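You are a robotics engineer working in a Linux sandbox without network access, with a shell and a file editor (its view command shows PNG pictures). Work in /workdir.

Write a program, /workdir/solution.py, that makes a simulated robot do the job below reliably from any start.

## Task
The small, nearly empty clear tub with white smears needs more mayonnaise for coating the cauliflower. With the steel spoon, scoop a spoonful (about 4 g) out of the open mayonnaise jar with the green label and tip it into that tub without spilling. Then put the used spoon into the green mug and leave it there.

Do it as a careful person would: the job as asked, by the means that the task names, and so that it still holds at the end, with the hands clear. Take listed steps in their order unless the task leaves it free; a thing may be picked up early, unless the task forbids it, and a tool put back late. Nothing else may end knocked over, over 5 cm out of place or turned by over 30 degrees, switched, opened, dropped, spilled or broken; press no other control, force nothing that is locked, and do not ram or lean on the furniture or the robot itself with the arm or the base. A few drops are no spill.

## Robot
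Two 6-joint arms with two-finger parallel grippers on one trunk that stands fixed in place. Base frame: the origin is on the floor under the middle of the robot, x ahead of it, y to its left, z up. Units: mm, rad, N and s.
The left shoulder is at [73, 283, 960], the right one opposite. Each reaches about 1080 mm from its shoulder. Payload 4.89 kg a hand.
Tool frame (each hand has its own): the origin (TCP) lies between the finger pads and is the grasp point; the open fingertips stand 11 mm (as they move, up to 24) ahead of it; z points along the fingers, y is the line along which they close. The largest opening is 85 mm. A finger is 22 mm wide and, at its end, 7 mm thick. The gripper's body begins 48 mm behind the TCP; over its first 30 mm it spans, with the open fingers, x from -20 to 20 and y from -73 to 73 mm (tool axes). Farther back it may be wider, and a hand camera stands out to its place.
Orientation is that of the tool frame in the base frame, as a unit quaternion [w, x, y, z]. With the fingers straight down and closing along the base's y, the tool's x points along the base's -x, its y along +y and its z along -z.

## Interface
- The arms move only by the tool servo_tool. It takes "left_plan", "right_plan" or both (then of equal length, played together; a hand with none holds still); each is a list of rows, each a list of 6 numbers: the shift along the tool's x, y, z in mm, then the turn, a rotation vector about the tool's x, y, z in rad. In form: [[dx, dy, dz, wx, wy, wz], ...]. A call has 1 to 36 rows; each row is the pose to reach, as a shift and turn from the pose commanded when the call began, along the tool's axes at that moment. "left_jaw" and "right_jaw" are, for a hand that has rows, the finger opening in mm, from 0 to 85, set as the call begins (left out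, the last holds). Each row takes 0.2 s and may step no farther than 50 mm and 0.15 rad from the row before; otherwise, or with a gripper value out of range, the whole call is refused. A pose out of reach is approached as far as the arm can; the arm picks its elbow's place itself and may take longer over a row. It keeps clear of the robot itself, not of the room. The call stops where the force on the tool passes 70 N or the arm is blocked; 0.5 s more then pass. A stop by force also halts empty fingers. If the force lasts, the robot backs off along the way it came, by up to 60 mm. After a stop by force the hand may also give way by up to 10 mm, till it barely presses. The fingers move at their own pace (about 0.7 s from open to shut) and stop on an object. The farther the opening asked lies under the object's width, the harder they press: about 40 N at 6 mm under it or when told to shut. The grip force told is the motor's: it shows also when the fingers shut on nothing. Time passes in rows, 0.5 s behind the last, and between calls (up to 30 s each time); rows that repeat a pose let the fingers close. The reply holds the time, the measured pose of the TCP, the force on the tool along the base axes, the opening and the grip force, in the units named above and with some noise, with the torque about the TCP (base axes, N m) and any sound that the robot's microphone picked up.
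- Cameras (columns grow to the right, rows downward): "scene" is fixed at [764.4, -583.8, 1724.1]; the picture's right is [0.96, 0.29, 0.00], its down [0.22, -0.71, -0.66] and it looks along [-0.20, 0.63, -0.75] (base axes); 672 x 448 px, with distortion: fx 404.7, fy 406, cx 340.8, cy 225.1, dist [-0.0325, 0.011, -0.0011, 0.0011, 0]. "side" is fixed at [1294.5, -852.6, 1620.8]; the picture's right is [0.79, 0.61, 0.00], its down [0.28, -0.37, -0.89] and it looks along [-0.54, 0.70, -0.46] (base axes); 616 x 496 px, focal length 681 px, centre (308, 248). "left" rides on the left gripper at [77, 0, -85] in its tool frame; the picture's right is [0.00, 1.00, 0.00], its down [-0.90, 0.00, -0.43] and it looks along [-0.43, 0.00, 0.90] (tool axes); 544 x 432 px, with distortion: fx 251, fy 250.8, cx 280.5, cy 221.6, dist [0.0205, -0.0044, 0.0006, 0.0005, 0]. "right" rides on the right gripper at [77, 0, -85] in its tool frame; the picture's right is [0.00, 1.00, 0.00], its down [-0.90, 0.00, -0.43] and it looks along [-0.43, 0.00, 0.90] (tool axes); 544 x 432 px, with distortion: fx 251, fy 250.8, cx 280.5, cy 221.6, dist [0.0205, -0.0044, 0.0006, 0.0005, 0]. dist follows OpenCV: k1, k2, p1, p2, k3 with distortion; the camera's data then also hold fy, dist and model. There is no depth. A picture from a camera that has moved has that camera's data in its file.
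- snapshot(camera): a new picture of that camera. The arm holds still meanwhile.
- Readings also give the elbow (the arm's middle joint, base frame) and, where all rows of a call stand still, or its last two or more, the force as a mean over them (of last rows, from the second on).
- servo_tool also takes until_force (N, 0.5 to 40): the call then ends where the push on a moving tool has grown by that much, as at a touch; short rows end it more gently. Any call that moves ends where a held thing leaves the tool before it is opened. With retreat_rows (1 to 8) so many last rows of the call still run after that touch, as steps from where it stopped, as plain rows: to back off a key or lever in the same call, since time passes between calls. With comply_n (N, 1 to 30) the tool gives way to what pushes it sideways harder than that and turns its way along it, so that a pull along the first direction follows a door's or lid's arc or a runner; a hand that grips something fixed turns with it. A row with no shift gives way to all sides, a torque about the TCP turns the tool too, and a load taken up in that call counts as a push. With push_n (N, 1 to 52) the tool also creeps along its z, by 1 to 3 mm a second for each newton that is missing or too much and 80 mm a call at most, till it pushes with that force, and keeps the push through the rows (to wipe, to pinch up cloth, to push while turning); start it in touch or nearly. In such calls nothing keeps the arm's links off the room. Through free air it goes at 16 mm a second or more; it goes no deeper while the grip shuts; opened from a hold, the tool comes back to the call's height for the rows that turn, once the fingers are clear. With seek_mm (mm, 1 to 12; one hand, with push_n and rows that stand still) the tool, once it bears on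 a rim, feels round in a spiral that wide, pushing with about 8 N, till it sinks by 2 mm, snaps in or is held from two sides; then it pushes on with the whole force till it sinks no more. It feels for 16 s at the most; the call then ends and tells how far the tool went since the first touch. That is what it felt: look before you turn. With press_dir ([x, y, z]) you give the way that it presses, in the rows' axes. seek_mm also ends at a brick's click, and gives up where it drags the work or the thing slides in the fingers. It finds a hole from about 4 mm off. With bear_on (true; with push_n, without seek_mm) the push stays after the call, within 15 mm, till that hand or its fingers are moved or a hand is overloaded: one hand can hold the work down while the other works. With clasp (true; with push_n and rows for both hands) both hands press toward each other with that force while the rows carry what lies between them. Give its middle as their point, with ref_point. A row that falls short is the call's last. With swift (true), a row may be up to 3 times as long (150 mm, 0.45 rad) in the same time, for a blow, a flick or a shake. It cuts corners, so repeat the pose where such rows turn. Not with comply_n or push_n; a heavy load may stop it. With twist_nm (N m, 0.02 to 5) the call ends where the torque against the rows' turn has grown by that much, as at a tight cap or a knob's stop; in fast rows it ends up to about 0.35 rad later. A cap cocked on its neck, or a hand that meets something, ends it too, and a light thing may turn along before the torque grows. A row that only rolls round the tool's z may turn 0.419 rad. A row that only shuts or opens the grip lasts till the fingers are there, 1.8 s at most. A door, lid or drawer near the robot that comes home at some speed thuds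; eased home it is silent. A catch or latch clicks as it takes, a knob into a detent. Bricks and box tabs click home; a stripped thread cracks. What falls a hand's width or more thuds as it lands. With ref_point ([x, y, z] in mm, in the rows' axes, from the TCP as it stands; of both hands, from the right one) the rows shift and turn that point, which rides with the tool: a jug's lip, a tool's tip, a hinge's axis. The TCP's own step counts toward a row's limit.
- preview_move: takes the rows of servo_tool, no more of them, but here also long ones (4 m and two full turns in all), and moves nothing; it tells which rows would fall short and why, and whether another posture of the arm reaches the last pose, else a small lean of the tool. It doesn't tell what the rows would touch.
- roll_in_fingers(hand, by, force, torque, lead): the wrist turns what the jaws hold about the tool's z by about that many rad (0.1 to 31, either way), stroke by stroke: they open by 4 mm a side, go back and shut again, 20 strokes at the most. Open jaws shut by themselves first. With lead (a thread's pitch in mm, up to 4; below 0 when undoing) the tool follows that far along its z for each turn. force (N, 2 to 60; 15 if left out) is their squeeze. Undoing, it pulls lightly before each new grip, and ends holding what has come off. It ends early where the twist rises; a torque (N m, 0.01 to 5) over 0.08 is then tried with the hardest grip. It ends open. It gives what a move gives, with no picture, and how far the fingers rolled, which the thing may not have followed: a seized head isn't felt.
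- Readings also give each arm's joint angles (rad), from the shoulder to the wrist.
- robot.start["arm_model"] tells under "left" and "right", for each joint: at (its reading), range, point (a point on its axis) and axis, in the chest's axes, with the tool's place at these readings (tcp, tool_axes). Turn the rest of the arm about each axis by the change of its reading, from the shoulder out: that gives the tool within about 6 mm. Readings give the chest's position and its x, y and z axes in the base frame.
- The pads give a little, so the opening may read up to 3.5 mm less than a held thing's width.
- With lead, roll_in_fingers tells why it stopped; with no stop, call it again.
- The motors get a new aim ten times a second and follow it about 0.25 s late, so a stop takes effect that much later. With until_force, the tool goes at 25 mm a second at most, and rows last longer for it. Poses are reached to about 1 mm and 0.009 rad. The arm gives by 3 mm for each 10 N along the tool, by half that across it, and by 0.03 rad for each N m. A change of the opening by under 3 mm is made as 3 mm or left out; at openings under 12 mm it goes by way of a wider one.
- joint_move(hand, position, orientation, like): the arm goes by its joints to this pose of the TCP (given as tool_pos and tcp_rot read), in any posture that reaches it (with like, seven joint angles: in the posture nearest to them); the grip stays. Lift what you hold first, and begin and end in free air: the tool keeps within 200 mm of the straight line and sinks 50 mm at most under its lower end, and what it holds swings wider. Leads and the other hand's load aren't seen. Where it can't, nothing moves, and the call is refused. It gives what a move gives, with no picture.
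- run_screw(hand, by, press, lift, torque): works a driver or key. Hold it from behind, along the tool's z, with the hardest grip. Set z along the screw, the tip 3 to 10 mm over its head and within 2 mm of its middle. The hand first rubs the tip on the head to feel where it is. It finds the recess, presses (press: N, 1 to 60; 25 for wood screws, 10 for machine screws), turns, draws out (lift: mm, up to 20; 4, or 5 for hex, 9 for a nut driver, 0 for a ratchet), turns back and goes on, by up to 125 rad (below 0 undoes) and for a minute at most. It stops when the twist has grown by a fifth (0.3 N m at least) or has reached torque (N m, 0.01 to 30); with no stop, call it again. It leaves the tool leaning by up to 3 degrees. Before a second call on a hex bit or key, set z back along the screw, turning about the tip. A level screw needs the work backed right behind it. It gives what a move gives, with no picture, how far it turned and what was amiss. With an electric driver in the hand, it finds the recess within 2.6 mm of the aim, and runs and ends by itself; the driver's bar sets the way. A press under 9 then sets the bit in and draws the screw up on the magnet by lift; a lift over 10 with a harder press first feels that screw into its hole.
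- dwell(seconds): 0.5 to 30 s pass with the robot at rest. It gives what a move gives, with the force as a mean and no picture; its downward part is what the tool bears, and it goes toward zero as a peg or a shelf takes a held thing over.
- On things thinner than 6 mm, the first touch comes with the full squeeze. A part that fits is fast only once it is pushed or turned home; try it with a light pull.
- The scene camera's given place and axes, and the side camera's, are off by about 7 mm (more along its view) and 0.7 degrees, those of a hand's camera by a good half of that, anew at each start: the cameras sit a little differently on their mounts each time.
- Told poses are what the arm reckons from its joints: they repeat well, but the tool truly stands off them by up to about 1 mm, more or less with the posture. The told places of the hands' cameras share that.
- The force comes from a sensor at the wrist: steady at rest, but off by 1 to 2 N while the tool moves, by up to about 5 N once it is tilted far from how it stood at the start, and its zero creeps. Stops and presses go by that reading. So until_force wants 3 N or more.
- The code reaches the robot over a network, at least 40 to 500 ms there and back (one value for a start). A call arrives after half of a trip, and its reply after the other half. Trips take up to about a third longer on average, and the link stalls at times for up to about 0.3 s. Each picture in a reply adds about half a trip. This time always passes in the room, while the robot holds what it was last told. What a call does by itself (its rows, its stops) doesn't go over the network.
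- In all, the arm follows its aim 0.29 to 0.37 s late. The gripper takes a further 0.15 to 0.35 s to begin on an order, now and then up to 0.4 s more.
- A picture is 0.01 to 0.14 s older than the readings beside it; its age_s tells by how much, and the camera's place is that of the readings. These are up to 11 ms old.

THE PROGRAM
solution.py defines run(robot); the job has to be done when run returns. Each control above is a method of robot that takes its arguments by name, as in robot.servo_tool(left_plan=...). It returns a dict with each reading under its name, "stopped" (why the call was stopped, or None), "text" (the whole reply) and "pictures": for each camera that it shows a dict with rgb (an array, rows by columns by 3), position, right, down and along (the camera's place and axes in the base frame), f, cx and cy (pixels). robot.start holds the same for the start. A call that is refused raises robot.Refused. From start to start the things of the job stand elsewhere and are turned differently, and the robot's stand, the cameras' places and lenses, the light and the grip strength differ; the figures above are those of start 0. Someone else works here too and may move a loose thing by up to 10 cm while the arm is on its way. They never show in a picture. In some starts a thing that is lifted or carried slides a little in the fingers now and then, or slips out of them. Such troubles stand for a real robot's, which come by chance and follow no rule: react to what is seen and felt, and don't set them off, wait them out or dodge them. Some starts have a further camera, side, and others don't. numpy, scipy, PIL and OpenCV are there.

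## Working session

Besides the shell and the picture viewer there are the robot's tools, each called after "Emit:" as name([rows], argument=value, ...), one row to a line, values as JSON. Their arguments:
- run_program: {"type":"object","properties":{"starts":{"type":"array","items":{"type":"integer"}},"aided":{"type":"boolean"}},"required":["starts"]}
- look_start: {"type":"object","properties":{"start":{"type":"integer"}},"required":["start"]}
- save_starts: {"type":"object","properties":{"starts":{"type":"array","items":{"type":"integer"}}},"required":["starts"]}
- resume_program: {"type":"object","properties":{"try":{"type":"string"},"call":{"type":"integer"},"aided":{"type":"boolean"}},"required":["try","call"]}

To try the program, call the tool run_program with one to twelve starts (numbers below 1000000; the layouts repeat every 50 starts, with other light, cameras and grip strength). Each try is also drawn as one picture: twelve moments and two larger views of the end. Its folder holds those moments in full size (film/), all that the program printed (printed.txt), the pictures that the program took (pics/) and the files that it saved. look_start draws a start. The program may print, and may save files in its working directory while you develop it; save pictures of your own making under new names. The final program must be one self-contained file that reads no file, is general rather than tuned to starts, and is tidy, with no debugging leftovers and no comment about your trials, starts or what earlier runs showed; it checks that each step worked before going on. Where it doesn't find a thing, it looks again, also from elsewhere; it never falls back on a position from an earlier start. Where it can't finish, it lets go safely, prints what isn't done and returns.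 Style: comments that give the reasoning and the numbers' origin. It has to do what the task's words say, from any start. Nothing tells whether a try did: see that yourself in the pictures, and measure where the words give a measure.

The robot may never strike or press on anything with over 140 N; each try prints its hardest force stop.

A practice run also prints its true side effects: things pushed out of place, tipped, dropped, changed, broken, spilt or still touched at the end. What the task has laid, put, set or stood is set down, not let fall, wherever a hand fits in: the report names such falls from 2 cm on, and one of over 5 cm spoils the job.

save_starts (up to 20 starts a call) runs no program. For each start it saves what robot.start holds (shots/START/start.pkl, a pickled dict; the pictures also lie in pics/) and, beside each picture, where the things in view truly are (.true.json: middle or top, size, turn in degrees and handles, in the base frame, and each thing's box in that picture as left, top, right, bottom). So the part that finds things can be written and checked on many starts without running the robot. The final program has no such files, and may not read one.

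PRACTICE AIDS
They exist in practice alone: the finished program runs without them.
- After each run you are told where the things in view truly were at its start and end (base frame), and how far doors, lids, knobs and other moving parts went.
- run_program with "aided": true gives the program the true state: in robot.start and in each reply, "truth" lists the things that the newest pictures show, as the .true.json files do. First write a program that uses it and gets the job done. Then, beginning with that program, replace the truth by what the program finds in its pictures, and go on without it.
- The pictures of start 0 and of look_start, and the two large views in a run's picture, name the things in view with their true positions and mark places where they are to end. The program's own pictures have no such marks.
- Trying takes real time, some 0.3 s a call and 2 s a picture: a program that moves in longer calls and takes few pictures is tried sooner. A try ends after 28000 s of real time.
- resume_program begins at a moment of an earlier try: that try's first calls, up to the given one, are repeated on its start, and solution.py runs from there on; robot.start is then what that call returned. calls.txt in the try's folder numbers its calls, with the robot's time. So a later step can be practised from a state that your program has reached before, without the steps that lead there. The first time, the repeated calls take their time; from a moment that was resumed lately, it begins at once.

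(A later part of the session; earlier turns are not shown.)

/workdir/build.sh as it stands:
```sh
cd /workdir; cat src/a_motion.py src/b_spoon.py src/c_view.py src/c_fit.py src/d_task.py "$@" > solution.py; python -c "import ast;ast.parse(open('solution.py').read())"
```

```bash
cd /workdir && sed -n 1,330p src/d_task.py
```

```text
# --------------------------------------------------------------------------- the job

PICK_JAW, TAKE_JAW = 28.0, 40.0
LET_GO = 40.0               # how far the fingers draw back from the neck to be clear of the spoon
BACK = pose((0, 0, -70))    # the same for the handle's end, which lies deeper between them
CARRY_HEIGHT = 7.0    # a pinch on the neck's edges is a weak hold, so the spoon stays close to the worktop
WANTED, TOLERANCE = 4.0, 0.7    # grams
# The scoop as pairs of the spoon's pitch and its bowl's height over the jar's rim, a row each. The
# bowl goes in steeply, as the narrow mouth demands, and flattens on the way up as soon as it can.
HOVER, IN_MOUTH = (56, 25), (56, -12)
DIG = ([(56, -22), (56, -32)] + [(56, -41)] * 8
       + [(pitch, 15 - pitch) for pitch in range(54, 39, -2)] + [(38, -22), (36, -19)])
RISE = [(33, -14), (30, -8), (27, 0), (24, 8), (21, 16)]
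GRAMS_PER_MM = 0.8    # what a deeper dig adds
POURING = 80          # a dollop clings up to a pitch of about 60 degrees


class Job:
    def __init__(self, robot):
        self.robot = robot
        self.left, self.right = Arm(robot, "left"), Arm(robot, "right")
        self.mounts = {"left": np.eye(4), "right": np.eye(4)}
        self.room = Room()
        self.spoon = None    # the spoon's pose when it last lay on the worktop
        self.grip = None     # its pose in the hand that holds it
        self.offered = None  # its pose when it went from hand to hand
        self.loaded = self.served = self.put_away = False

    def look(self, arm):
        return View(self.robot.snapshot(camera=arm.side)["pictures"][arm.side], arm, self.mounts[arm.side])

    def hand_for(self, spoon):
        return spoon @ inv(self.grip)

    # ----------------------------------------------------------------- keeping clear

    def other(self, arm):
        return self.left if arm is self.right else self.right

    def body(self, arm, T):
        """An arm at a pose as balls, with the spoon if it holds it."""
        balls = arm.balls(T, strict=False)
        return np.vstack([balls, placed(T @ self.grip, SPOON_BALLS)]) if arm.holding else balls

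    def clearance(self, arm, poses, obstacles=(), low=False):
        """The least gap of an arm at these poses from the room and from further sets of balls."""
        least = np.inf
        for T in poses:
            balls = arm.balls(T)
            if balls is None:
                return -np.inf
            least = min([least, self.room.gap(balls, low)] + [gap(balls, others) for others in obstacles])
        return least

    @staticmethod
    def rest_pose(arm):
        return hand_down((520, -430 * arm.mirror, 1250), np.pi)

    def route(self, arm, start, goal, other, margin=0.0):
        """The stops of the shortest plain way that clears the room and the other arm's balls, or None."""
        def legs(stops):
            return list(zip([start] + stops, stops))

        def room_on(stops):
            least = np.inf
            for a, b in legs(stops):
                poses = list(map(arm.line(a, b), np.linspace(0, 1, 8 + int(distance(a, b) / 30))[1:]))
                least = min(least, self.clearance(arm, poses, [other]))
                if arm.holding:
                    spoon = np.vstack([placed(T @ self.grip, SPOON_BALLS) for T in poses])
                    least = min(least, self.room.gap(spoon), gap(spoon, other))
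            return least

        def ways_out(T):
            return ([[]] + [[shifted(T, (height - T[2, 3]) * UP)] for height in (1070, 1120, 1200) if height > T[2, 3] + 20]
                    + [[T @ pose((0, 0, -back))] for back in (50, 120)] + [[shifted(T, -120 * X)]])
        ways = [first + last + [goal] for first in ways_out(start) for last in ways_out(goal)]
        if not (arm.holding and self.loaded):
            ways += [first + [self.rest_pose(arm)] + last + [goal] for first in ways_out(start)[:3] for last in ways_out(goal)[:3]]
        best = None
        for stops in sorted(ways, key=lambda stops: sum(distance(a, b) + 10 for a, b in legs(stops))):
            found = room_on(stops)
            if found > margin:
                best, margin = stops, found + 2
            if found > 15:
                break
        return best

    def travel(self, arm, goal, **options):
        stops = self.route(arm, arm.pose, goal, self.body(self.other(arm), self.other(arm).pose))
        if stops is None:
            raise Trouble("no clear way for the %s arm" % arm.side)
        arm.go(*stops, **options)

    def rest(self, arm):
        if distance(arm.pose, self.rest_pose(arm)) > 20:
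            self.travel(arm, self.rest_pose(arm))

    def make_way(self, spoons):
        """The left hand draws back as far as it must for the right to take the spoon through these poses."""
        left = self.left
        bodies = [self.body(self.right, self.hand_for(S)) for S in spoons]
        for back in (0, 70, 140):
            T = left.pose @ pose((0, 0, -back))
            if self.clearance(left, [T], bodies) > 25:
                return left.go(T) if back else None
        return self.rest(left)

    def view_of(self, arm, target, away, turn, slant=15):
        """A picture of the target from a clear pose as near to the wished one as can be, or None."""
        other = self.body(self.other(arm), self.other(arm).pose)
        choices = itertools.product((0, -20, 20, -40, 40, -60, 60, -90, 90), (0, 10, -10, 20, 30), (0, 40, 90))
        for more_turn, more_slant, farther in sorted(choices, key=lambda c: abs(c[0]) + 2.5 * abs(c[1]) + c[2]):
            T = looking_at(target, away + farther, arm.heading_to(target) + rad(turn + more_turn), rad(slant + more_slant))
            if self.clearance(arm, [T], [other]) > 25:
                self.travel(arm, T, jaw=85)
                return self.look(arm)
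        return None

    def views_of(self, arm, target, away, turns):
        views = [self.view_of(arm, target, away, turn) for turn in turns]
        return [view for view in views if view]

    # ----------------------------------------------------------------- finding things

    def sweep(self, sign):
        """Both hands look along their halves of the worktop, turned a little each time."""
        views = []
        self.rest(self.left)
        for arm, stations in ((self.right, (30, -90, -210, -330, -450)), (self.left, (80, 200, 320, 440, 560))):
            for k, y in enumerate(stations):
                far = (k + (sign < 0)) % 2
                turn = np.pi + sign * rad(22) * (-1) ** k * arm.mirror
                self.travel(arm, hand_down((650 + 70 * far, y, 1185 - 25 * far), turn, -rad(12) * far), jaw=85)
                views.append(self.look(arm))
        return views

    def survey(self):
        """Map the worktop and find all four things, from a second set of places if need be."""
        views = []
        for sign in (1, -1):
            views += self.sweep(sign)
            if self.spoon is None and sign > 0:
                self.mounts = calibrate(views, self.room.area)
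                for view in views:
                    view.pose = view.told @ self.mounts[view.side]
                self.room.map_worktop(views)
            missing = [name for name in ("mug", "jar", "tub") if not self.room.find(views, name)]
            spoon = self.room.find_spoon(views)
            if spoon is not None and not missing:
                self.spoon = spoon
                return
        raise Trouble("cannot find the " + " and the ".join(missing or ["spoon"]))

    def find_spoon(self):
        """Look round the spoon's last place, then from higher up, then everywhere."""
        around = np.r_[self.spoon[:2, 3], COUNTER]
        for away, turns in ((240, (-45, 45)), (330, (0, -70, 70))):
            found = self.room.find_spoon(self.views_of(self.left, around, away, turns), around)
            if found is not None:
                self.spoon = found
                return
        self.survey()

    def still_there(self, name):
        """A last look with the spoon's hand; a thing that has been moved is found again."""
        right, room = self.right, self.room
        view = self.look(right)
        seen = fit_rim([view], name, room.things[name])
        # One view places a rim to 3 mm.
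        if seen is not None and distance(seen, room.things[name]) < 5:
            return True
        self.find_again(name)
        return False

    def find_again(self, name):
        """Lift the spoon clear and look for a thing round its last place, till it has been seen from close by."""
        right, room = self.right, self.room
        self.rest(self.left)
        views = []
        for _ in range(3):
            right.go(shifted(right.pose, 60 * UP), step=20)
            before = room.place(name)
            views = views[:1] + self.views_of(self.left, before + 80 * UP, 250, (-45, 45))
            views.insert(0, self.look(right))
            self.rest(self.left)
            if room.find(views, name, before) and (name != "jar" or np.linalg.norm(room.place(name) - before) < 30):
                return
        raise Trouble("cannot find the %s again" % name)

    # ----------------------------------------------------------------- picking up

    def pick_pose(self):
        """Fingers astride the neck with their tips on the worktop, and the hand clear of the rest."""
        place = np.r_[apply(self.spoon, NECK)[:2], COUNTER]
        choices = itertools.product(rad([0, -7, 7]), rad([0, -15, 15, -30, 30]), rad([0, -8, 8, -16, 16]))
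        best, best_gap = None, 0.0
        for turn, lean, sway in sorted(choices, key=lambda c: abs(c[0]) + abs(c[1]) + 3 * abs(c[2])):
            T = pose(yaw=heading_of(self.spoon), roll=sway) @ hand_down((0, 0, 0), turn, lean)
            corners = apply(T, [[x, y, FINGERTIP] for x in (-11, 11) for y in (-21, 21)])
            T = shifted(T, place - apply(T, (0, 0, FINGERTIP - 8)) * (1, 1, 0) - corners[:, 2].min() * UP)
            found = self.clearance(self.left, [shifted(T, h * UP) for h in (0, 40, 80, 130)], low=True)
            if found > best_gap + 3:
                best, best_gap = T, found
            if found > 15:
                break
        if best is None:
            raise Trouble("the left hand cannot get at the spoon")
        return best

    def pick_up(self):
        """The left hand pinches the spoon's neck, with a look at two heights on the way down."""
        left, low = self.left, self.pick_pose()
        self.travel(left, shifted(low, 130 * UP), jaw=PICK_JAW)
        for height in (130, 24):
            left.go(shifted(low, height * UP), step=24)
            seen = fit_lying_spoon([self.look(left)], self.spoon)
            if seen is None:
                raise SpoonLost("the spoon is not where it was")
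            low = shifted(low, (apply(seen, NECK) - apply(self.spoon, NECK)) * (1, 1, 0))
            self.spoon = seen
        # The fingertips feel for the worktop, and then stand just off it.
        left.move(shifted(low, 18 * UP), shifted(low, -4 * UP), step=3, until_force=4)
        if left.pose[2, 3] > low[2, 3] + 4:
            raise SpoonLost("the fingers came down on something")
        left.go(shifted(left.pose, 3.5 * UP))
        left.set_jaw(0)
        if not 3 < left.opening < 13:
            raise SpoonLost("the fingers missed the spoon")
        # The pads turn the neck into line with them, and centre it.
        askew = np.arcsin(left.pose[:3, 1] @ self.spoon[:3, 0])
        self.grip = inv(left.pose) @ self.spoon @ pose(NECK, askew) @ pose(-NECK)
        self.grip[1, 3] -= apply(self.grip, NECK)[1]
        left.holding = True
        left.go(shifted(left.pose, CARRY_HEIGHT * UP), step=4)

    # ----------------------------------------------------------------- handing over

    def side_view(self, spoon):
        """A pose of the right hand that shows it the offered spoon from aside, on its way to the handle; or None."""
        right, giver = self.right, self.body(self.left, self.hand_for(spoon))
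        for swing, lift in rad([(35, 0), (35, 18), (20, 0), (20, 18), (5, 0), (5, 18)]):
            T = (spoon @ pose((-10, 0, 8), swing, lift) @ axes_pose((0, 0, 0), -Y, X)
                 @ pose(-CAMERA_AT - 215 * CAMERA_ALONG))
            if (self.clearance(right, [T], [giver]) > 20 and self.route(right, right.pose, T, giver, 12)
                    and self.route(right, T, spoon @ inv(hold_pose()) @ BACK, giver, 12)):
                return T
        return None

    def can_take(self, spoon, margin):
        """Whether the right hand gets at the handle of the spoon that the left holds in this pose, with some mm to spare."""
        taker, giver = spoon @ inv(hold_pose()), self.hand_for(spoon)
        giving = [giver, giver @ pose((0, 0, -LET_GO - margin))]
        taking = [taker @ pose((0, 0, margin / 2)), taker @ BACK]
        return (self.clearance(self.left, giving) > margin / 2
                and self.clearance(self.right, taking, [self.left.balls(giver) + (0, 0, 0, margin)]) > margin)

    def meetings(self):
        """Poses to offer the spoon in, nearest first: bowl low over free worktop, handle up toward the right hand."""
        left, room = self.left, self.room
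        here, choices = apply(left.pose @ self.grip, (0, 0, 0)), []
        for pitch in (28, 38, 48):
            tilted = pose(pitch=rad(pitch))
            tilted = shifted(tilted, (COUNTER + 10 - apply(tilted, SPOON_BODY)[:, 2].min()) * UP)
            for x, y, turn in itertools.product(range(75, 200, 30), range(-160, 600, 40), range(-70, 60, 15)):
                place = (room.edge + x, y, 0)
                spoon = pose(place, self.right.heading_to(place) + rad(turn)) @ tilted
                roll = left.roll(self.hand_for(spoon))
                if abs(roll) < ROLL_LIMIT - 0.06:
                    # Counted in mm of way: turning, nearness to the worktop's borders, an odd heading and a steep pitch.
                    choices.append((np.hypot(*(place - here)[:2]) + 60 * abs(roll - left.roll(left.pose))
                                    + 2 * abs(x - 135) + 1.5 * abs(turn - 10) + 8 * pitch, spoon))
        for _, spoon in sorted(choices, key=lambda choice: choice[0]):
            balls = placed(spoon, SPOON_BALLS)
            if (room.gap(balls, low=True) > 30 and room.clutter_distance(balls).min() > 35
                    and self.can_take(spoon, 16) and self.side_view(spoon) is not None):
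                yield spoon

    def low_way(self, goal):
        """The left hand's poses that glide the level spoon to the goal's place and heading, or None."""
        left, room = self.left, self.room
        start = left.pose @ self.grip
        here, there = start[:3, 3], np.r_[goal[:2, 3], start[2, 3]]
        short = (heading_of(goal) - heading_of(start) + np.pi) % (2 * np.pi) - np.pi

        def room_for(spoon):
            body = apply(spoon, SPOON_BODY[::3])
            return min(12, room.gap(np.c_[body, np.zeros(len(body))], low=True), room.clutter_distance(body).min())
        # The turn can go either way round, and before, with or after the shift.
        for turn, (shifting, turning) in itertools.product(
                (short, short - 2 * np.pi * np.sign(short)),
                (((0, 1), (0, 1)), ((0, 1, 1), (0, 0, 1)), ((0, 0, 1), (0, 1, 1)))):
            count = 2 * int(max(np.linalg.norm(there - here) / 25, abs(turn) / 0.12) + 1)
            knots, parts = np.linspace(0, 1, len(shifting)), np.linspace(0, 1, count + 1)
            spoons = [pose(here + shift * (there - here), turn * turned) @ pose(-here) @ start
                      for shift, turned in zip(np.interp(parts, knots, shifting), np.interp(parts, knots, turning))]
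            hands = [self.hand_for(S) for S in spoons]
            if (np.abs(np.diff([left.roll(T) for T in hands])).max() < 1
                    and min(map(room_for, spoons[1::2])) > room_for(start) - 1
                    and self.clearance(left, hands[1::2], low=True) > min(10, self.clearance(left, hands[:1], low=True) - 1)):
                return hands[2::2]
        return None

    def offer(self):
        """The left hand brings the spoon to where the right can take it. Gives the spoon's pose."""
        left, found = self.left, []
        for spoon in itertools.islice(self.meetings(), 25):
            found.append(spoon)
            way = self.low_way(spoon)
            if way:
                left.go(*way)
                left.go(self.hand_for(spoon), step=10, pivot=apply(self.grip, BOWL))
                return spoon
        if not found:
            raise Trouble("no place where both hands reach the spoon")
        left.go(shifted(left.pose, 30 * UP), step=15)
        self.travel(left, shifted(self.hand_for(found[0]), 25 * UP), step=25)
        left.go(self.hand_for(found[0]), step=10)
        return found[0]

    def measure_pinch(self):
        """Both cameras show how the spoon sits in the left hand, in which it may have swung. Gives its pose."""
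        left = self.left
        views = [self.look(left), self.look(self.right)]
        pivot = apply(inv(self.grip), (0, 0, 12))
        guesses = [left.pose @ self.grip @ pose(pivot, pitch=swing) @ pose(-pivot) for swing in rad([0, -12, 12, 24, -24])]
        spoon, _ = best_fit(views, SPOON_OUTLINE, guesses, (3, 1.5, 3, 4, 5, 1.5), pivot)
        spoon, score = fit(views, SPOON_OUTLINE, spoon, (1.5, 1, 1.5, 2, 1.5, 1), pivot)
```

```bash
cd /workdir && sed -n 330,620p src/d_task.py; cat src/z_dev.py
```

```text
        spoon, score = fit(views, SPOON_OUTLINE, spoon, (1.5, 1, 1.5, 2, 1.5, 1), pivot)
        # The fingers hide a part of it from both cameras.
        if score < 0.75 * LEAST_SCORE["spoon"]:
            raise SpoonLost("cannot see how the spoon sits in the left hand")
        self.grip = inv(left.pose) @ spoon
        return spoon

    def hand_over(self):
        """The right hand takes the handle's end in line with its fingers, which makes the spoon a long tool."""
        left, right = self.left, self.right
        offered = self.offered = self.offer()
        self.travel(right, self.side_view(offered), jaw=TAKE_JAW)
        spoon = self.measure_pinch()
        if not self.can_take(spoon, 8):
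            left.go(self.hand_for(offered), step=10, pivot=apply(self.grip, BOWL))
            spoon = self.measure_pinch()
            if not self.can_take(spoon, 4):
                raise SpoonLost("the spoon hangs askew in the left hand")
        taker = spoon @ inv(hold_pose())
        self.travel(right, taker @ BACK)
        right.go(taker, step=15)
        right.set_jaw(0)
        if not 1.5 < right.opening < 6:
            raise SpoonLost("the right hand missed the handle")
        left.holding = False
        left.set_jaw(PICK_JAW)
        self.grip, right.holding = hold_pose(), True
        left.go(left.pose @ pose((0, 0, -LET_GO)), step=20)
        self.rest(left)
        right.go(shifted(right.pose @ pose((0, 0, -30)), 30 * UP), step=15)

    def release(self):
        """Both hands let go and draw back; a spoon that is still held is first set down."""
        left, right = self.left, self.right
        if not right.holding:
            right.set_jaw(TAKE_JAW)
            if right.pose[2, 3] < 1100:
                right.go(right.pose @ BACK, step=20)
        for arm in (right, left):
            if arm.holding:
                if arm is right:
                    self.bring(shifted(self.offered, 30 * UP))
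                spoon = arm.pose @ self.grip
                # The right hand's body keeps the handle from lying flat.
                spoon = spoon_with(BOWL, np.r_[apply(spoon, BOWL)[:2], COUNTER + 32], heading_of(spoon), rad(25) * (arm is right))
                arm.holding = False
                arm.move(self.hand_for(spoon), self.hand_for(shifted(spoon, -25 * UP)), step=5, until_force=4)
                arm.set_jaw(PICK_JAW)
                arm.go(arm.pose @ BACK, step=20)
        left.set_jaw(max(PICK_JAW, left.opening))
        if left.pose[2, 3] < 1040:
            left.go(shifted(left.pose, (1040 - left.pose[2, 3]) * UP), step=25)

    # ----------------------------------------------------------------- working with the spoon

    def view_bowl(self):
        """The left camera looks into the bowl, which also shows how the spoon sits. Gives the grams on it."""
        right = self.right
        outline = spoon_outline(first=-40)
        for turn in (-40, 10, -80):
            spoon = right.pose @ self.grip
            view = self.view_of(self.left, apply(spoon, DOLLOP - 8 * X), 150, turn)
            if view is None:
                continue
            # Between the pads the spoon can only shift and turn in its own plane.
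            pivot = apply(inv(self.grip), (0, 0, 0))
            guesses = [spoon @ pose(pivot, yaw) @ pose(-pivot) for yaw in rad([0, -6, 6])]
            spoon, score = best_fit([view], outline, guesses, (4, 2, 0.3, 1, 0.2, 2), pivot)
            if score > LEAST_SCORE["spoon"]:
                tool = inv(spoon) @ right.pose
                self.grip = hold_pose(*tool[:2, 3], np.arctan2(tool[1, 2], tool[0, 2]))
                return grams_on(view, spoon)
        raise Trouble("cannot see the spoon's bowl")

    def working_heading(self, name, way):
        """The spoon's heading at which the right arm best clears everything on a way."""
        best, best_gap = None, 0.0
        for turn in rad([0, -15, 15, -30, 30, -45, 45]):
            heading = self.right.heading_to(self.room.place(name)) + turn
            found = self.clearance(self.right, [self.hand_for(S) for S in way(heading)])
            if found > best_gap + 3:
                best, best_gap = heading, found
            if found > 25:
                break
        if best is None:
            raise Trouble("the %s is out of the right arm's reach" % name)
        return best

    def steer(self, *spoons, **options):
        """Take the spoon through these poses, its bowl on straight lines. True if it felt a touch."""
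        self.make_way(spoons)
        move = self.right.move if "until_force" in options else self.right.go
        return bool(move(*map(self.hand_for, spoons), pivot=apply(self.grip, BOWL), **options))

    def bring(self, spoon):
        """Take the spoon across the worktop and down into a pose."""
        right = self.right
        if distance(right.pose @ self.grip, spoon) > 5:
            self.rest(self.left)
            right.go(shifted(right.pose, 20 * UP), step=10)
            self.travel(right, self.hand_for(shifted(spoon, 20 * UP)), step=20)
        self.steer(spoon, step=10)

    def in_jar(self, heading, pitch, height):
        place = self.room.place("jar") + (JAR_RIM - COUNTER + height) * UP
        return spoon_with(BOWL, place + centring_offset(rad(pitch), height) * level(heading), heading, rad(pitch))

    def over_jar(self, heading):
        """The bowl nearly level just over the mouth, so that drips go back in."""
        return spoon_with(DOLLOP, self.room.place("jar") + (JAR_RIM - COUNTER + 22) * UP + 8 * level(heading), heading, rad(18))

    def dig(self, heading, depth):
        """One stroke through the mayonnaise, some mm deeper than usual. False if the jar was not in its place."""
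        right = self.right
        self.steer(self.in_jar(heading, *HOVER), step=20)
        if not self.still_there("jar"):
            return False
        stroke = ([self.in_jar(heading, pitch, height - depth) for pitch, height in DIG]
                  + [self.in_jar(heading, *step) for step in RISE] + [self.over_jar(heading)])
        self.make_way(stroke[::4] + stroke[-1:])
        if self.steer(self.in_jar(heading, *IN_MOUTH), step=5, until_force=5):
            self.steer(self.in_jar(heading, *HOVER), step=10)
            self.find_again("jar")
            return False
        self.loaded = True
        stopped = right.play([row_to(right.pose, self.hand_for(S)).tolist() for S in stroke + stroke[-1:]])
        if stopped:
            raise Trouble(stopped)
        return True

    def tip_back(self, heading):
        """Roll the bowl over in the jar's mouth; a steeper pitch would take the arm to the end of its reach."""
        upright = self.in_jar(heading, 56, 5)
        self.steer(self.in_jar(heading, *HOVER), upright, upright @ pose(BOWL, roll=rad(POURING)) @ pose(-BOWL), step=15)
        self.robot.dwell(seconds=3)
        self.loaded = False
        self.steer(upright, self.in_jar(heading, *HOVER), self.over_jar(heading), step=15)

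    def scoop(self):
        """Dig till the spoon holds a dollop of the right size; a wrong one goes back into the jar."""
        depth = 0.0
        for attempt in range(16):
            heading = self.working_heading("jar", lambda h: [self.over_jar(h), self.in_jar(h, *DIG[2]), self.in_jar(h, *DIG[-1]),
                                                             self.in_jar(h, *RISE[2]), self.in_jar(h, *HOVER)])
            self.bring(self.over_jar(heading))
            self.view_bowl()
            if not self.dig(heading, depth):
                continue
            grams = self.view_bowl()
            # Like strokes differ by a gram or more, so a good one may take several; in the end a fair one does.
            if abs(grams - WANTED) < TOLERANCE + 0.2 * max(0, attempt - 8):
                return
            self.tip_back(heading)
            depth = np.clip(depth + 0.5 * np.clip((WANTED - grams) / GRAMS_PER_MM, -4, 4), -8, 6)
        raise Trouble("cannot get a spoonful of the right size")

    def over_tub(self, heading):
        """The way down into the tub and on to pouring, with the tip over its middle."""
        middle = self.room.place("tub") + 5 * level(heading)
        return [spoon_with(TIP, middle + height * UP, heading, rad(pitch))
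                for pitch, height in ((15, 140), (25, 85), (45, 45), (POURING, 28))]

    def tip_out(self):
        """The dollop must be on the spoon over the tub, and gone from it after pouring there."""
        for _ in range(5):
            high, shown, *pour = self.over_tub(self.working_heading("tub", self.over_tub))
            self.bring(high)
            self.steer(shown, step=15)
            if not self.still_there("tub"):
                continue
            if self.view_bowl() < 1.5:
                print("The dollop was lost on the way to the tub.")
                self.loaded = False
                return
            self.steer(pour[0], step=10)
            if not self.still_there("tub"):
                continue
            for wait in (3, 8, 15):
                self.steer(*pour, step=10)
                self.robot.dwell(seconds=wait)
                self.served = True
                self.steer(pour[0], shown, step=15)
                if self.view_bowl() < 1.5:
                    self.loaded = False
                    return
            self.served = False
            raise Trouble("the dollop sticks to the spoon")
        raise Trouble("the tub does not stay in its place")

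    def in_mug(self, heading, pitch, height, ahead):
        return spoon_with(TIP, self.room.place("mug") + height * UP + ahead * level(heading), heading, rad(pitch))

    def into_mug(self, heading):
        """The way in, steep, with the tip going to the far side of the bottom."""
        return [self.in_mug(heading, *step) for step in ((45, 140, 5), (72, 115, 5), (72, 60, 10), (70, 20, 18))]

    def stands_in_mug(self, heading):
        """Whether the handle shows over the mug's rim, leaning the way it was left."""
        handle = SPOON_OUTLINE[SPOON_OUTLINE[:, 0, 0] < 20]
        guesses = [self.in_mug(heading + turn, 55, 10, 22) for turn in rad([0, -20, 20])]
        for turn in (0, 50, -50):
            view = self.view_of(self.right, self.room.place("mug") + 110 * UP, 220, turn)
            if view and best_fit([view], handle, guesses, (3, 3, 2, 8, 3, 4), TIP)[1] > LEAST_SCORE["spoon"]:
                return True
        return False

    def put_in_mug(self):
        """Stand the spoon's tip on the mug's bottom, lean the handle toward the rim and let go."""
        right = self.right
        for _ in range(5):
            heading = self.working_heading("mug", self.into_mug)
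            high, above, *inside = self.into_mug(heading)
            self.bring(high)
            self.steer(above, step=25)
            if not self.still_there("mug"):
                continue
            self.steer(*inside, self.in_mug(heading, 70, -5, 18), step=5, until_force=4)
            height = apply(right.pose @ self.grip, TIP)[2] - COUNTER
            if height > 25:
                self.steer(above, step=10)
                self.find_again("mug")
                continue
            self.steer(self.in_mug(heading, 62, height + 2, 18), step=6)
            right.holding = False
            right.set_jaw(TAKE_JAW)
            right.go(right.pose @ pose((0, 0, -110)), step=15)
            if not self.stands_in_mug(heading):
                raise SpoonLost("the spoon does not show in the mug")
            self.put_away = True
            return
        raise Trouble("cannot get the spoon into the mug")

    # ----------------------------------------------------------------- the whole

    def serve(self):
        for _ in range(3):
            self.scoop()
            self.tip_out()
            if self.served:
                return
        raise Trouble("the dollop does not stay on the spoon")

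    def work(self):
        """Do what is still to do; where the spoon gets away, find it and take it again."""
        self.survey()
        for _ in range(12):
            try:
                self.rest(self.right)
                self.pick_up()
                self.hand_over()
                if not self.served:
                    self.serve()
                self.put_in_mug()
                return
            except SpoonLost as lost:
                print("Taking the spoon again: %s." % lost)
                self.loaded = False
                self.release()
                self.rest(self.right)
                self.find_spoon()
        raise Trouble("cannot keep hold of the spoon")

    def wind_up(self):
        """Leave things safe: a spoon that is still held goes into the mug or onto the worktop, the hands go clear."""
        steps = [self.put_in_mug] * self.right.holding + [self.release] * (not self.put_away)
        for step in steps + [lambda: self.rest(self.left), lambda: self.rest(self.right)]:
            with contextlib.suppress(Trouble, self.robot.Refused):
                step()


def run(robot):
    job = Job(robot)
    try:
        job.work()
    except (Trouble, robot.Refused) as trouble:
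        print("Stopped: %s." % trouble)
    job.wind_up()
    if not job.served:
        print("Not done: no mayonnaise has gone into the tub.")
    if not job.put_away:
        print("Not done: the spoon is not in the mug.")


# ---- development hook
import pickle as _pk, traceback as _tb, time as _tm
_D = dict(n=0, known={}, f=None, clock=0, job=None)
def _log(*a):
    with open("diag.txt", "a") as f: print("%5.0f" % _D["clock"], *a, file=f)
np.set_printoptions(precision=1, suppress=True, linewidth=200)
def _stack(): return [f.name for f in _tb.extract_stack() if f.name in Job.__dict__ and f.name not in ("work", "look", "view_of", "views_of", "serve")]
def _look(self, arm):
    reply = self.robot.snapshot(camera=arm.side)
    _D["n"] += 1; _D["job"] = self
    for t in reply.get("truth") or []:
        if isinstance(t, dict): _D["known"][t["name"]] = t
    st = _stack(); tag = "survey" if "sweep" in st else "-".join(x.replace("_", "") for x in st[-2:])
    pic = {k: (np.array(v) if k == "rgb" else v) for k, v in reply["pictures"][arm.side].items()}
    _D["f"] = "v%02d_%s_%s.pkl" % (_D["n"], tag, arm.side)
    _pk.dump(dict(pic=pic, side=arm.side, tag=tag, truth=reply.get("truth"), known=dict(_D["known"]), left=self.left.pose, right=self.right.pose,
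                  grip=self.grip, opening=arm.opening, spoon=self.spoon, things=dict(self.room.things), mounts=self.mounts), open(_D["f"], "wb"))
    return View(reply["pictures"][arm.side], arm, self.mounts[arm.side])
Job.look = _look
def _d(A, B):
    r = row_to(A, B); return np.r_[r[:3], np.degrees(r[3:])]
def _wrap(owner, name, say):
    old = owner[name] if isinstance(owner, dict) else getattr(owner, name)
    def new(*a, **k):
        r = old(*a, **k)
        try: say(r, *a, **k)
        except Exception as e: _log("hook", name, repr(e))
        return r
    if isinstance(owner, dict): owner[name] = new
    else: setattr(owner, name, new)
def _fit(r, views, outline, guess, *a, **k):
    if "best_fit" not in [f.name for f in _tb.extract_stack()]:
        _log(_D["f"], "fit", len(outline), "%.2f" % r[1], r[0][:3, 3], _d(guess, r[0]))
_wrap(globals(), "fit", _fit)
_wrap(globals(), "best_fit", lambda r, v, o, g, *a, **k: _log(_D["f"], "best", len(o), "%.2f" % r[1], r[0][:3, 3], _d(g[len(g) // 2 if len(o) == len(SPOON_OUTLINE) and len(g) == 3 else 0], r[0])))
_wrap(globals(), "light_disc", lambda r, *a: _log("   disc %.1f %.2f" % (r[0] * 0.8, r[1])))
def _g(r, *a):
    _log("   grams %.1f" % r)
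    if r: print("g%.1f" % r, end=" ")
_wrap(globals(), "grams_on", _g)
_wrap(globals(), "has_its_colour", lambda r, v, n, p: r or _log("   colour", n, r))
_wrap(Job, "survey", lambda r, s: _log("survey edge", s.room.edge, s.room.back, {n: s.room.place(n)[:2] for n in s.room.things}, s.spoon[:2, 3], "%.0f" % np.degrees(heading_of(s.spoon))))
_wrap(Job, "offer", lambda r, s: _log("offer", r[:3, 3], "heading %.0f pitch %.0f" % (np.degrees(heading_of(r)), -np.degrees(np.arcsin(r[2, 0])))))
_wrap(Job, "low_way", lambda r, s, g: _log("low_way", len(r) if r else None))
_wrap(Job, "dig", lambda r, s, h, d: _log("dig %.0f %.1f" % (np.degrees(h), d), r))
_wrap(Arm, "set_jaw", lambda r, s, o: _log("jaw", s.side, o, "->", s.opening, s.force))
_wrap(Arm, "play", lambda r, s, *a, **k: r and _log("stopped", _stack()[-3:], r, s.pose[:3, 3], s.force))
_ti = Trouble.__init__
def _t(self, *a):
    _log("RAISE", type(self).__name__, a, _stack()); _ti(self, *a)
Trouble.__init__ = _t
_wrap(Arm, "read", lambda r, s, reply: _D.update(clock=reply["clock"]))
```

```bash
cd /workdir && bash build.sh src/z_dev.py && ls runs | tail -5
```

```text
028_start17
028_start18
028_start19
028_start20
028_start21
```

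Emit:
run_program(starts=[22,23,24,25,26,27,28,29,30,31,32,33], aided=true)

```text
start 22: the program ran to its end; ended at 229 s after 84 calls; force stops 0; side effects: none; picture: runs/029_start22/film.png
truly, at the start (base frame, mm): spoon middle [708.0, 292.0, 909.0], turned 8.0 degrees; vegan mayonnaise jar middle [826.0, 114.0, 963.0], turned -29.0 degrees; mayonnaise tub middle [755.0, -86.0, 920.0], turned 144.0 degrees; mug middle [691.0, -363.0, 947.0], turned -54.0 degrees
truly, at the end (base frame, mm): spoon middle [646.0, -352.0, 990.0], turned 9.0 degrees; vegan mayonnaise jar middle [826.0, 114.0, 963.0], turned -29.0 degrees; mayonnaise tub middle [755.0, -86.0, 920.0], turned 144.0 degrees; mug middle [691.0, -363.0, 947.0], turned -54.0 degrees
truly, parts that move: kitchen scale tare button slides from 0 (shut) to 2 (open) mm: -0 at the start, -0 to -0 on the way, -0 at the end; top left drawer unit drawer slides from 0 (shut) to 475 (open) mm: 0 at the start, 0 to 0 on the way, 0 at the end; second left drawer unit drawer slides from 0 (shut) to 475 (open) mm: 0 at the start, 0 to 0 on the way, 0 at the end
g4.4 g5.0

start 23: the program ran to its end; ended at 276 s after 98 calls; force stops 0; side effects: none; picture: runs/029_start23/film.png
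truly, at the start (base frame, mm): spoon middle [743.0, 441.0, 909.0], turned 104.0 degrees; vegan mayonnaise jar middle [682.0, 86.0, 963.0], turned -173.0 degrees; mayonnaise tub middle [673.0, -111.0, 920.0], turned 13.0 degrees; mug middle [733.0, -366.0, 947.0], turned 103.0 degrees
truly, at the end (base frame, mm): spoon middle [703.0, -384.0, 989.0], turned 2.0 degrees; vegan mayonnaise jar middle [682.0, 86.0, 963.0], turned -173.0 degrees; mayonnaise tub middle [673.0, -111.0, 920.0], turned 13.0 degrees; mug middle [733.0, -366.0, 947.0], turned 103.0 degrees
truly, parts that move: kitchen scale tare button slides from 0 (shut) to 2 (open) mm: -0 at the start, -0 to -0 on the way, -0 at the end; top left drawer unit drawer slides from 0 (shut) to 475 (open) mm: 0 at the start, 0 to 0 on the way, 0 at the end; cooker oven dial turns from 0 (shut) to 260 (open) degrees: 0 at the start, 0 to 0 on the way, 0 at the end; second left drawer unit drawer slides from 0 (shut) to 475 (open) mm: 0 at the start, 0 to 0 on the way, 0 at the end; third left drawer unit drawer slides from 0 (shut) to 475 (open) mm: 0 at the start, 0 to 0 on the way, 0 at the end
g3.0 g4.1 g5.0

start 24: the program ran to its end; ended at 262 s after 96 calls; force stops 0; side effects: none; picture: runs/029_start24/film.png
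truly, at the start (base frame, mm): spoon middle [785.0, 480.0, 909.0], turned 15.0 degrees; vegan mayonnaise jar middle [715.0, 37.0, 963.0], turned 8.0 degrees; mayonnaise tub middle [692.0, -110.0, 920.0], turned 90.0 degrees; mug middle [712.0, -343.0, 947.0], turned 130.0 degrees
truly, at the end (base frame, mm): spoon middle [691.0, -361.0, 988.0], turned 6.0 degrees; vegan mayonnaise jar middle [715.0, 37.0, 963.0], turned 8.0 degrees; mayonnaise tub middle [692.0, -110.0, 920.0], turned 90.0 degrees; mug middle [712.0, -343.0, 947.0], turned 130.0 degrees
truly, parts that move: kitchen scale tare button slides from 0 (shut) to 2 (open) mm: -0 at the start, -0 to -0 on the way, -0 at the end; top left drawer unit drawer slides from 0 (shut) to 475 (open) mm: 0 at the start, 0 to 0 on the way, 0 at the end; cooker oven dial turns from 0 (shut) to 260 (open) degrees: 0 at the start, 0 to 0 on the way, 0 at the end; second left drawer unit drawer slides from 0 (shut) to 475 (open) mm: 0 at the start, 0 to 0 on the way, 0 at the end; cooker front right knob turns from 180 (shut) to 0 (open) degrees: 180 at the start, 180 to 180 on the way, 180 at the end; third left drawer unit drawer slides from 0 (shut) to 475 (open) mm: 0 at the start, 0 to 0 on the way, 0 at the end
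Taking the spoon again: the spoon is not where it was.
g3.6 g4.5

start 25: the program ran to its end; ended at 238 s after 96 calls; force stops 0; side effects: none; picture: runs/029_start25/film.png
truly, at the start (base frame, mm): spoon middle [785.0, 210.0, 909.0], turned 19.0 degrees; vegan mayonnaise jar middle [730.0, 24.0, 963.0], turned 77.0 degrees; mayonnaise tub middle [713.0, -119.0, 920.0], turned -88.0 degrees; mug middle [661.0, -403.0, 947.0], turned -89.0 degrees
truly, at the end (base frame, mm): spoon middle [628.0, -386.0, 988.0], turned 5.0 degrees; vegan mayonnaise jar middle [730.0, 24.0, 963.0], turned 77.0 degrees; mayonnaise tub middle [713.0, -119.0, 920.0], turned -88.0 degrees; mug middle [661.0, -403.0, 947.0], turned -89.0 degrees
truly, parts that move: kitchen scale tare button slides from 0 (shut) to 2 (open) mm: -0 at the start, -0 to -0 on the way, -0 at the end; top left drawer unit drawer slides from 0 (shut) to 475 (open) mm: 0 at the start, 0 to 0 on the way, 0 at the end; second left drawer unit drawer slides from 0 (shut) to 475 (open) mm: 0 at the start, 0 to 0 on the way, 0 at the end
Taking the spoon again: the spoon is not where it was.
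g3.7 g4.9

start 26: the program ran to its end; ended at 238 s after 96 calls; force stops 0; side effects: none; picture: runs/029_start26/film.png
truly, at the start (base frame, mm): spoon middle [707.0, 328.0, 909.0], turned 91.0 degrees; vegan mayonnaise jar middle [650.0, 141.0, 963.0], turned -144.0 degrees; mayonnaise tub middle [619.0, -149.0, 920.0], turned -54.0 degrees; mug middle [585.0, -359.0, 947.0], turned 165.0 degrees
truly, at the end (base frame, mm): spoon middle [575.0, -367.0, 982.0], turned 7.0 degrees; vegan mayonnaise jar middle [650.0, 141.0, 963.0], turned -144.0 degrees; mayonnaise tub middle [619.0, -149.0, 920.0], turned -54.0 degrees; mug middle [585.0, -359.0, 947.0], turned 165.0 degrees
truly, parts that move: kitchen scale tare button slides from 0 (shut) to 2 (open) mm: -0 at the start, -0 to -0 on the way, -0 at the end; top left drawer unit drawer slides from 0 (shut) to 475 (open) mm: 0 at the start, 0 to 0 on the way, 0 at the end; second left drawer unit drawer slides from 0 (shut) to 475 (open) mm: 0 at the start, 0 to 0 on the way, 0 at the end
Taking the spoon again: the spoon is not where it was.
g3.9 g4.2

start 27: the program ran to its end; ended at 216 s after 85 calls; force stops 0; side effects: none; picture: runs/029_start27/film.png
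truly, at the start (base frame, mm): spoon middle [692.0, 506.0, 909.0], turned 2.0 degrees; vegan mayonnaise jar middle [597.0, 227.0, 963.0], turned 111.0 degrees; mayonnaise tub middle [622.0, 16.0, 920.0], turned -154.0 degrees; mug middle [694.0, -338.0, 947.0], turned -49.0 degrees
truly, at the end (base frame, mm): spoon middle [649.0, -330.0, 988.0], turned 8.0 degrees; vegan mayonnaise jar middle [597.0, 227.0, 963.0], turned 111.0 degrees; mayonnaise tub middle [622.0, 16.0, 920.0], turned -154.0 degrees; mug middle [694.0, -338.0, 947.0], turned -49.0 degrees
truly, parts that move: kitchen scale tare button slides from 0 (shut) to 2 (open) mm: -0 at the start, -0 to -0 on the way, -0 at the end; top left drawer unit drawer slides from 0 (shut) to 475 (open) mm: 0 at the start, 0 to 0 on the way, 0 at the end; cooker oven dial turns from 0 (shut) to 260 (open) degrees: 0 at the start, 0 to 0 on the way, 0 at the end
g3.5 g2.6

start 28: the program ran to its end; ended at 199 s after 84 calls; force stops 0; side effects: none; picture: runs/029_start28/film.png
truly, at the start (base frame, mm): spoon middle [790.0, 510.0, 909.0], turned 176.0 degrees; vegan mayonnaise jar middle [693.0, 181.0, 963.0], turned -138.0 degrees; mayonnaise tub middle [741.0, -97.0, 920.0], turned -16.0 degrees; mug middle [764.0, -293.0, 947.0], turned -131.0 degrees
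truly, at the end (base frame, mm): spoon middle [744.0, -285.0, 988.0], turned 9.0 degrees; vegan mayonnaise jar middle [693.0, 181.0, 963.0], turned -138.0 degrees; mayonnaise tub middle [741.0, -97.0, 920.0], turned -16.0 degrees; mug middle [764.0, -293.0, 947.0], turned -131.0 degrees
truly, parts that move: kitchen scale tare button slides from 0 (shut) to 2 (open) mm: -0 at the start, -0 to -0 on the way, -0 at the end; top left drawer unit drawer slides from 0 (shut) to 475 (open) mm: 0 at the start, 0 to 0 on the way, 0 at the end; cooker oven dial turns from 0 (shut) to 260 (open) degrees: 0 at the start, 0 to 0 on the way, 0 at the end; second left drawer unit drawer slides from 0 (shut) to 475 (open) mm: 0 at the start, 0 to 0 on the way, 0 at the end; third left drawer unit drawer slides from 0 (shut) to 475 (open) mm: 0 at the start, 0 to 0 on the way, 0 at the end
g3.3 g3.7

start 29: the program ran to its end; ended at 265 s after 110 calls; force stops 0; side effects: none; picture: runs/029_start29/film.png
truly, at the start (base frame, mm): spoon middle [664.0, 381.0, 909.0], turned -105.0 degrees; vegan mayonnaise jar middle [809.0, 133.0, 963.0], turned -166.0 degrees; mayonnaise tub middle [723.0, -79.0, 920.0], turned -6.0 degrees; mug middle [770.0, -312.0, 947.0], turned -175.0 degrees
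truly, at the end (base frame, mm): spoon middle [761.0, -313.0, 983.0], turned 10.0 degrees; vegan mayonnaise jar middle [809.0, 133.0, 963.0], turned -166.0 degrees; mayonnaise tub middle [723.0, -79.0, 920.0], turned -6.0 degrees; mug middle [770.0, -312.0, 947.0], turned -175.0 degrees
truly, parts that move: kitchen scale tare button slides from 0 (shut) to 2 (open) mm: -0 at the start, -0 to -0 on the way, -0 at the end; top left drawer unit drawer slides from 0 (shut) to 475 (open) mm: 0 at the start, 0 to 0 on the way, 0 at the end; second left drawer unit drawer slides from 0 (shut) to 475 (open) mm: 0 at the start, 0 to 0 on the way, 0 at the end
Taking the spoon again: the spoon is not where it was.
g3.1 g4.1 g5.0

start 30: the program ran to its end; ended at 268 s after 110 calls; force stops 0; side effects: none; picture: runs/029_start30/film.png
truly, at the start (base frame, mm): spoon middle [723.0, 338.0, 909.0], turned 41.0 degrees; vegan mayonnaise jar middle [673.0, 150.0, 963.0], turned 1.0 degrees; mayonnaise tub middle [708.0, -46.0, 920.0], turned 162.0 degrees; mug middle [691.0, -200.0, 947.0], turned 179.0 degrees
truly, at the end (base frame, mm): spoon middle [678.0, -210.0, 987.0], turned 17.0 degrees; vegan mayonnaise jar middle [673.0, 150.0, 963.0], turned 1.0 degrees; mayonnaise tub middle [708.0, -46.0, 920.0], turned 162.0 degrees; mug middle [691.0, -200.0, 947.0], turned 179.0 degrees
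truly, parts that move: kitchen scale tare button slides from 0 (shut) to 2 (open) mm: -0 at the start, -0 to -0 on the way, -0 at the end; top left drawer unit drawer slides from 0 (shut) to 475 (open) mm: 0 at the start, 0 to 0 on the way, 0 at the end; second left drawer unit drawer slides from 0 (shut) to 475 (open) mm: 0 at the start, 0 to 0 on the way, 0 at the end
Taking the spoon again: the spoon is not where it was.
g5.1 g4.6 g5.0

start 31: the program ran to its end; ended at 244 s after 98 calls; force stops 0; side effects: none; picture: runs/029_start31/film.png
truly, at the start (base frame, mm): spoon middle [649.0, 474.0, 909.0], turned 31.0 degrees; vegan mayonnaise jar middle [626.0, 184.0, 963.0], turned 31.0 degrees; mayonnaise tub middle [687.0, -10.0, 920.0], turned 103.0 degrees; mug middle [728.0, -359.0, 947.0], turned 68.0 degrees
truly, at the end (base frame, mm): spoon middle [688.0, -377.0, 988.0], turned 3.0 degrees; vegan mayonnaise jar middle [626.0, 184.0, 963.0], turned 31.0 degrees; mayonnaise tub middle [687.0, -10.0, 920.0], turned 103.0 degrees; mug middle [728.0, -359.0, 947.0], turned 68.0 degrees
truly, parts that move: kitchen scale tare button slides from 0 (shut) to 2 (open) mm: -0 at the start, -0 to -0 on the way, -0 at the end; top left drawer unit drawer slides from 0 (shut) to 475 (open) mm: 0 at the start, 0 to 0 on the way, 0 at the end; second left drawer unit drawer slides from 0 (shut) to 475 (open) mm: 0 at the start, 0 to 0 on the way, 0 at the end; cooker oven dial turns from 0 (shut) to 260 (open) degrees: 0 at the start, 0 to 0 on the way, 0 at the end
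g5.0 g3.3 g2.1

start 32: the program ran to its end; ended at 354 s after 127 calls; force stops 0; side effects: none; picture: runs/029_start32/film.png
truly, at the start (base frame, mm): spoon middle [688.0, 396.0, 909.0], turned -59.0 degrees; vegan mayonnaise jar middle [631.0, 71.0, 963.0], turned 38.0 degrees; mayonnaise tub middle [670.0, -100.0, 920.0], turned -90.0 degrees; mug middle [704.0, -270.0, 947.0], turned 57.0 degrees
truly, at the end (base frame, mm): spoon middle [662.0, -293.0, 988.0], turned 11.0 degrees; vegan mayonnaise jar middle [631.0, 71.0, 963.0], turned 38.0 degrees; mayonnaise tub middle [670.0, -100.0, 920.0], turned -90.0 degrees; mug middle [704.0, -270.0, 947.0], turned 57.0 degrees
truly, parts that move: kitchen scale tare button slides from 0 (shut) to 2 (open) mm: -0 at the start, -0 to -0 on the way, -0 at the end; top left drawer unit drawer slides from 0 (shut) to 475 (open) mm: 0 at the start, 0 to 0 on the way, 0 at the end; cooker oven dial turns from 0 (shut) to 260 (open) degrees: 0 at the start, 0 to 0 on the way, 0 at the end
g6.9 g2.2 g3.2 g3.4 g3.7

start 33: the program ran to its end; ended at 255 s after 99 calls; force stops 0; side effects: none; picture: runs/029_start33/film.png
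truly, at the start (base frame, mm): spoon middle [673.0, 306.0, 909.0], turned -13.0 degrees; vegan mayonnaise jar middle [632.0, 141.0, 963.0], turned 134.0 degrees; mayonnaise tub middle [677.0, -70.0, 920.0], turned -124.0 degrees; mug middle [728.0, -304.0, 947.0], turned 61.0 degrees
truly, at the end (base frame, mm): spoon middle [692.0, -323.0, 982.0], turned 9.0 degrees; vegan mayonnaise jar middle [632.0, 141.0, 963.0], turned 134.0 degrees; mayonnaise tub middle [677.0, -70.0, 920.0], turned -124.0 degrees; mug middle [728.0, -304.0, 947.0], turned 61.0 degrees
truly, parts that move: kitchen scale tare button slides from 0 (shut) to 2 (open) mm: -0 at the start, -0 to -0 on the way, -0 at the end; top left drawer unit drawer slides from 0 (shut) to 475 (open) mm: 0 at the start, 0 to 0 on the way, 0 at the end
g2.9 g4.2 g4.6
```

```bash
cd /workdir && grep -h RAISE runs/029_*/diag.txt | cut -c1-150; cat t13.py; for s in 27 31 23 25; do echo == $s; grep -B2 "grams" runs/029_start$s/diag.txt | cut -c1-170; done
```

```text
   69 RAISE SpoonLost ('the spoon is not where it was',) ['pick_up']
   64 RAISE SpoonLost ('the spoon is not where it was',) ['pick_up']
   62 RAISE SpoonLost ('the spoon is not where it was',) ['pick_up']
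   57 RAISE SpoonLost ('the spoon is not where it was',) ['pick_up']
   60 RAISE SpoonLost ('the spoon is not where it was',) ['pick_up']
from dev import *
import dev
ims=[];ld=dev.light_disc;last=[0]
def o2(im,m,r):
    x=ld(im,m,r);last[0]=(x,im);return x
dev.light_disc=o2
for f in sys.argv[1:]:
    d=pickle.load(open(f,'rb'));v=load(f,d['mounts'])
    spoon=d['right']@d['grip'];pivot=apply(inv(d['grip']),(0,0,0))
    spoon,sc=best_fit([v],spoon_outline(-40),[spoon@pose(pivot,y)@pose(-pivot) for y in rad([0,-6,6])],(4,2,.3,1,.2,2),pivot)
    g=grams_on(v,spoon);(r,s),im=last[0]
    im=cv2.resize(g8(im,im.min(),im.max()),None,fx=1.3,fy=1.3)
    cv2.circle(im,(78,78),int(1.3*r),(0,0,255),1)
    nm=f.split('/')[1][1:3]+'.'+f.split('/')[1][9:]+f.split('/')[2][:3]+f.split('/')[2][4]
    cv2.putText(im,nm,(2,12),0,.45,(0,255,255),1);cv2.putText(im,'%.1f %.2f %.1f'%(r*.8,s,g),(2,150),0,.45,(0,255,255),1);ims.append(im)
show(ims,min(len(ims),10))
== 27
  127 v15_scoop-viewbowl_left.pkl best 108 0.50 [ 554.3  174.1 1060.9] [ 3.4 -0.8  0.4 -1.  -0.2 -0.6]
  127    disc 24.8 0.09
  127    grams 0.0
--
  144 v17_scoop-viewbowl_left.pkl best 108 0.48 [ 550.2  172.  1060.6] [-0.5  0.6 -0.3  0.6  0.1 -0.1]
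  144    disc 20.8 0.79
  144    grams 3.5
--
  160 v19_tipout-viewbowl_left.pkl best 108 0.45 [ 554.4  -37.8 1012.6] [-0.2 -0.6 -0.5 -0.3  0.3  0.3]
  160    disc 18.8 0.80
  160    grams 2.6
--
  182 v21_tipout-viewbowl_left.pkl best 108 0.44 [ 553.9  -37.5 1012.2] [-0.5  0.1 -0.5  0.1  0.3  0.3]
  182    disc 28.0 0.19
  182    grams 0.0
== 31
  115 v15_scoop-viewbowl_left.pkl best 108 0.55 [ 578.8  132.8 1061.1] [ 2.6 -0.4  0.3 -0.6 -0.2 -0.2]
  115    disc 20.8 0.08
  115    grams 0.0
--
  132 v17_scoop-viewbowl_left.pkl best 108 0.50 [ 576.5  130.4 1060.9] [-1.1 -0.1 -0.3  0.6  0.1  0.3]
  132    disc 23.4 0.83
  132    grams 5.0
  155 v18_scoop-viewbowl_left.pkl best 108 0.53 [ 577.8  132.1 1061.7] [ 0.8  0.2  0.1  0.1 -0.1 -0. ]
  155    disc 28.0 0.39
  155    grams 0.0
--
  172 v20_scoop-viewbowl_left.pkl best 108 0.47 [ 577.2  131.9 1061.2] [ 0.1  0.1 -0.2  0.3  0.1 -0.7]
  172    disc 20.4 0.81
  172    grams 3.3
--
  188 v22_tipout-viewbowl_left.pkl best 108 0.42 [ 615.3  -57.2 1013.1] [ 0.1  0.1 -0.5 -0.3  0.3  0.8]
  188    disc 17.4 0.82
  188    grams 2.1
--
  210 v24_tipout-viewbowl_left.pkl best 108 0.43 [ 616.5  -57.1 1013.1] [-0.2 -0.2  0.2  0.3 -0.1 -0.2]
  210    disc 18.6 0.24
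  210    grams 0.0
== 23
  124 v15_scoop-viewbowl_left.pkl best 108 0.47 [ 628.7   41.1 1060.9] [ 2.5 -0.7  0.6 -0.8 -0.3  1.4]
  124    disc 21.0 0.09
  124    grams 0.0
--
  146 v17_scoop-viewbowl_left.pkl best 108 0.44 [ 626.6   40.2 1061.6] [-0.5 -0.1  0.   0.9 -0.   0.3]
  146    disc 19.8 0.82
  146    grams 3.0
  173 v18_scoop-viewbowl_left.pkl best 108 0.47 [ 627.9   40.6 1060.6] [ 1.3 -0.2 -0.1 -0.7  0.1 -0.3]
  173    disc 19.2 0.27
  173    grams 0.0
--
  194 v20_scoop-viewbowl_left.pkl best 108 0.44 [ 626.4   40.3 1061.4] [-1.1  0.1 -0.1  0.5  0.   0.2]
  194    disc 21.8 0.80
  194    grams 4.1
--
  213 v22_tipout-viewbowl_left.pkl best 108 0.37 [ 596.3 -150.3 1013.8] [-0.2 -0.1 -0.2  1.2  0.  -0.2]
  213    disc 23.4 0.81
  213    grams 5.0
--
  237 v24_tipout-viewbowl_left.pkl best 108 0.36 [ 597.4 -149.8 1012.1] [ 1.5 -0.  -0.3 -0.5  0.2  0.1]
  237    disc 17.4 0.36
  237    grams 0.0
== 25
  144 v19_scoop-viewbowl_left.pkl best 108 0.58 [ 670.5  -12.8 1060.9] [ 2.   1.  -0.2  1.   0.1 -0.1]
  144    disc 24.2 -0.02
  144    grams 0.0
--
  164 v21_scoop-viewbowl_left.pkl best 108 0.41 [ 668.7  -15.3 1061.7] [-0.7 -0.1 -0.4  0.9  0.2  1. ]
  164    disc 21.2 0.79
  164    grams 3.7
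--
  181 v23_tipout-viewbowl_left.pkl best 108 0.42 [ 634.8 -154.3 1013.9] [-1.3  0.2 -0.6  1.9  0.3  0.1]
  181    disc 23.2 0.78
  181    grams 4.9
--
  203 v25_tipout-viewbowl_left.pkl best 108 0.38 [ 635.7 -153.7 1012.6] [ 0.6  0.4 -0.2  1.5  0.  -1. ]
  203    disc 18.2 0.41
  203    grams 0.0
```

```bash
cd /workdir && files=""; for s in 22 23 24 25 26 27 28 29 30 31 32 33; do for v in $(grep -B2 "grams [1-9]" runs/029_start$s/diag.txt | grep -o "v[0-9]*_[a-z-]*_left.pkl" | tail -2); do files="$files runs/029_start$s/$v"; done; done; sed -i 's/min(len(ims),10)/min(len(ims),8)/' t13.py; python t13.py $files
```

```text
(no output)
```

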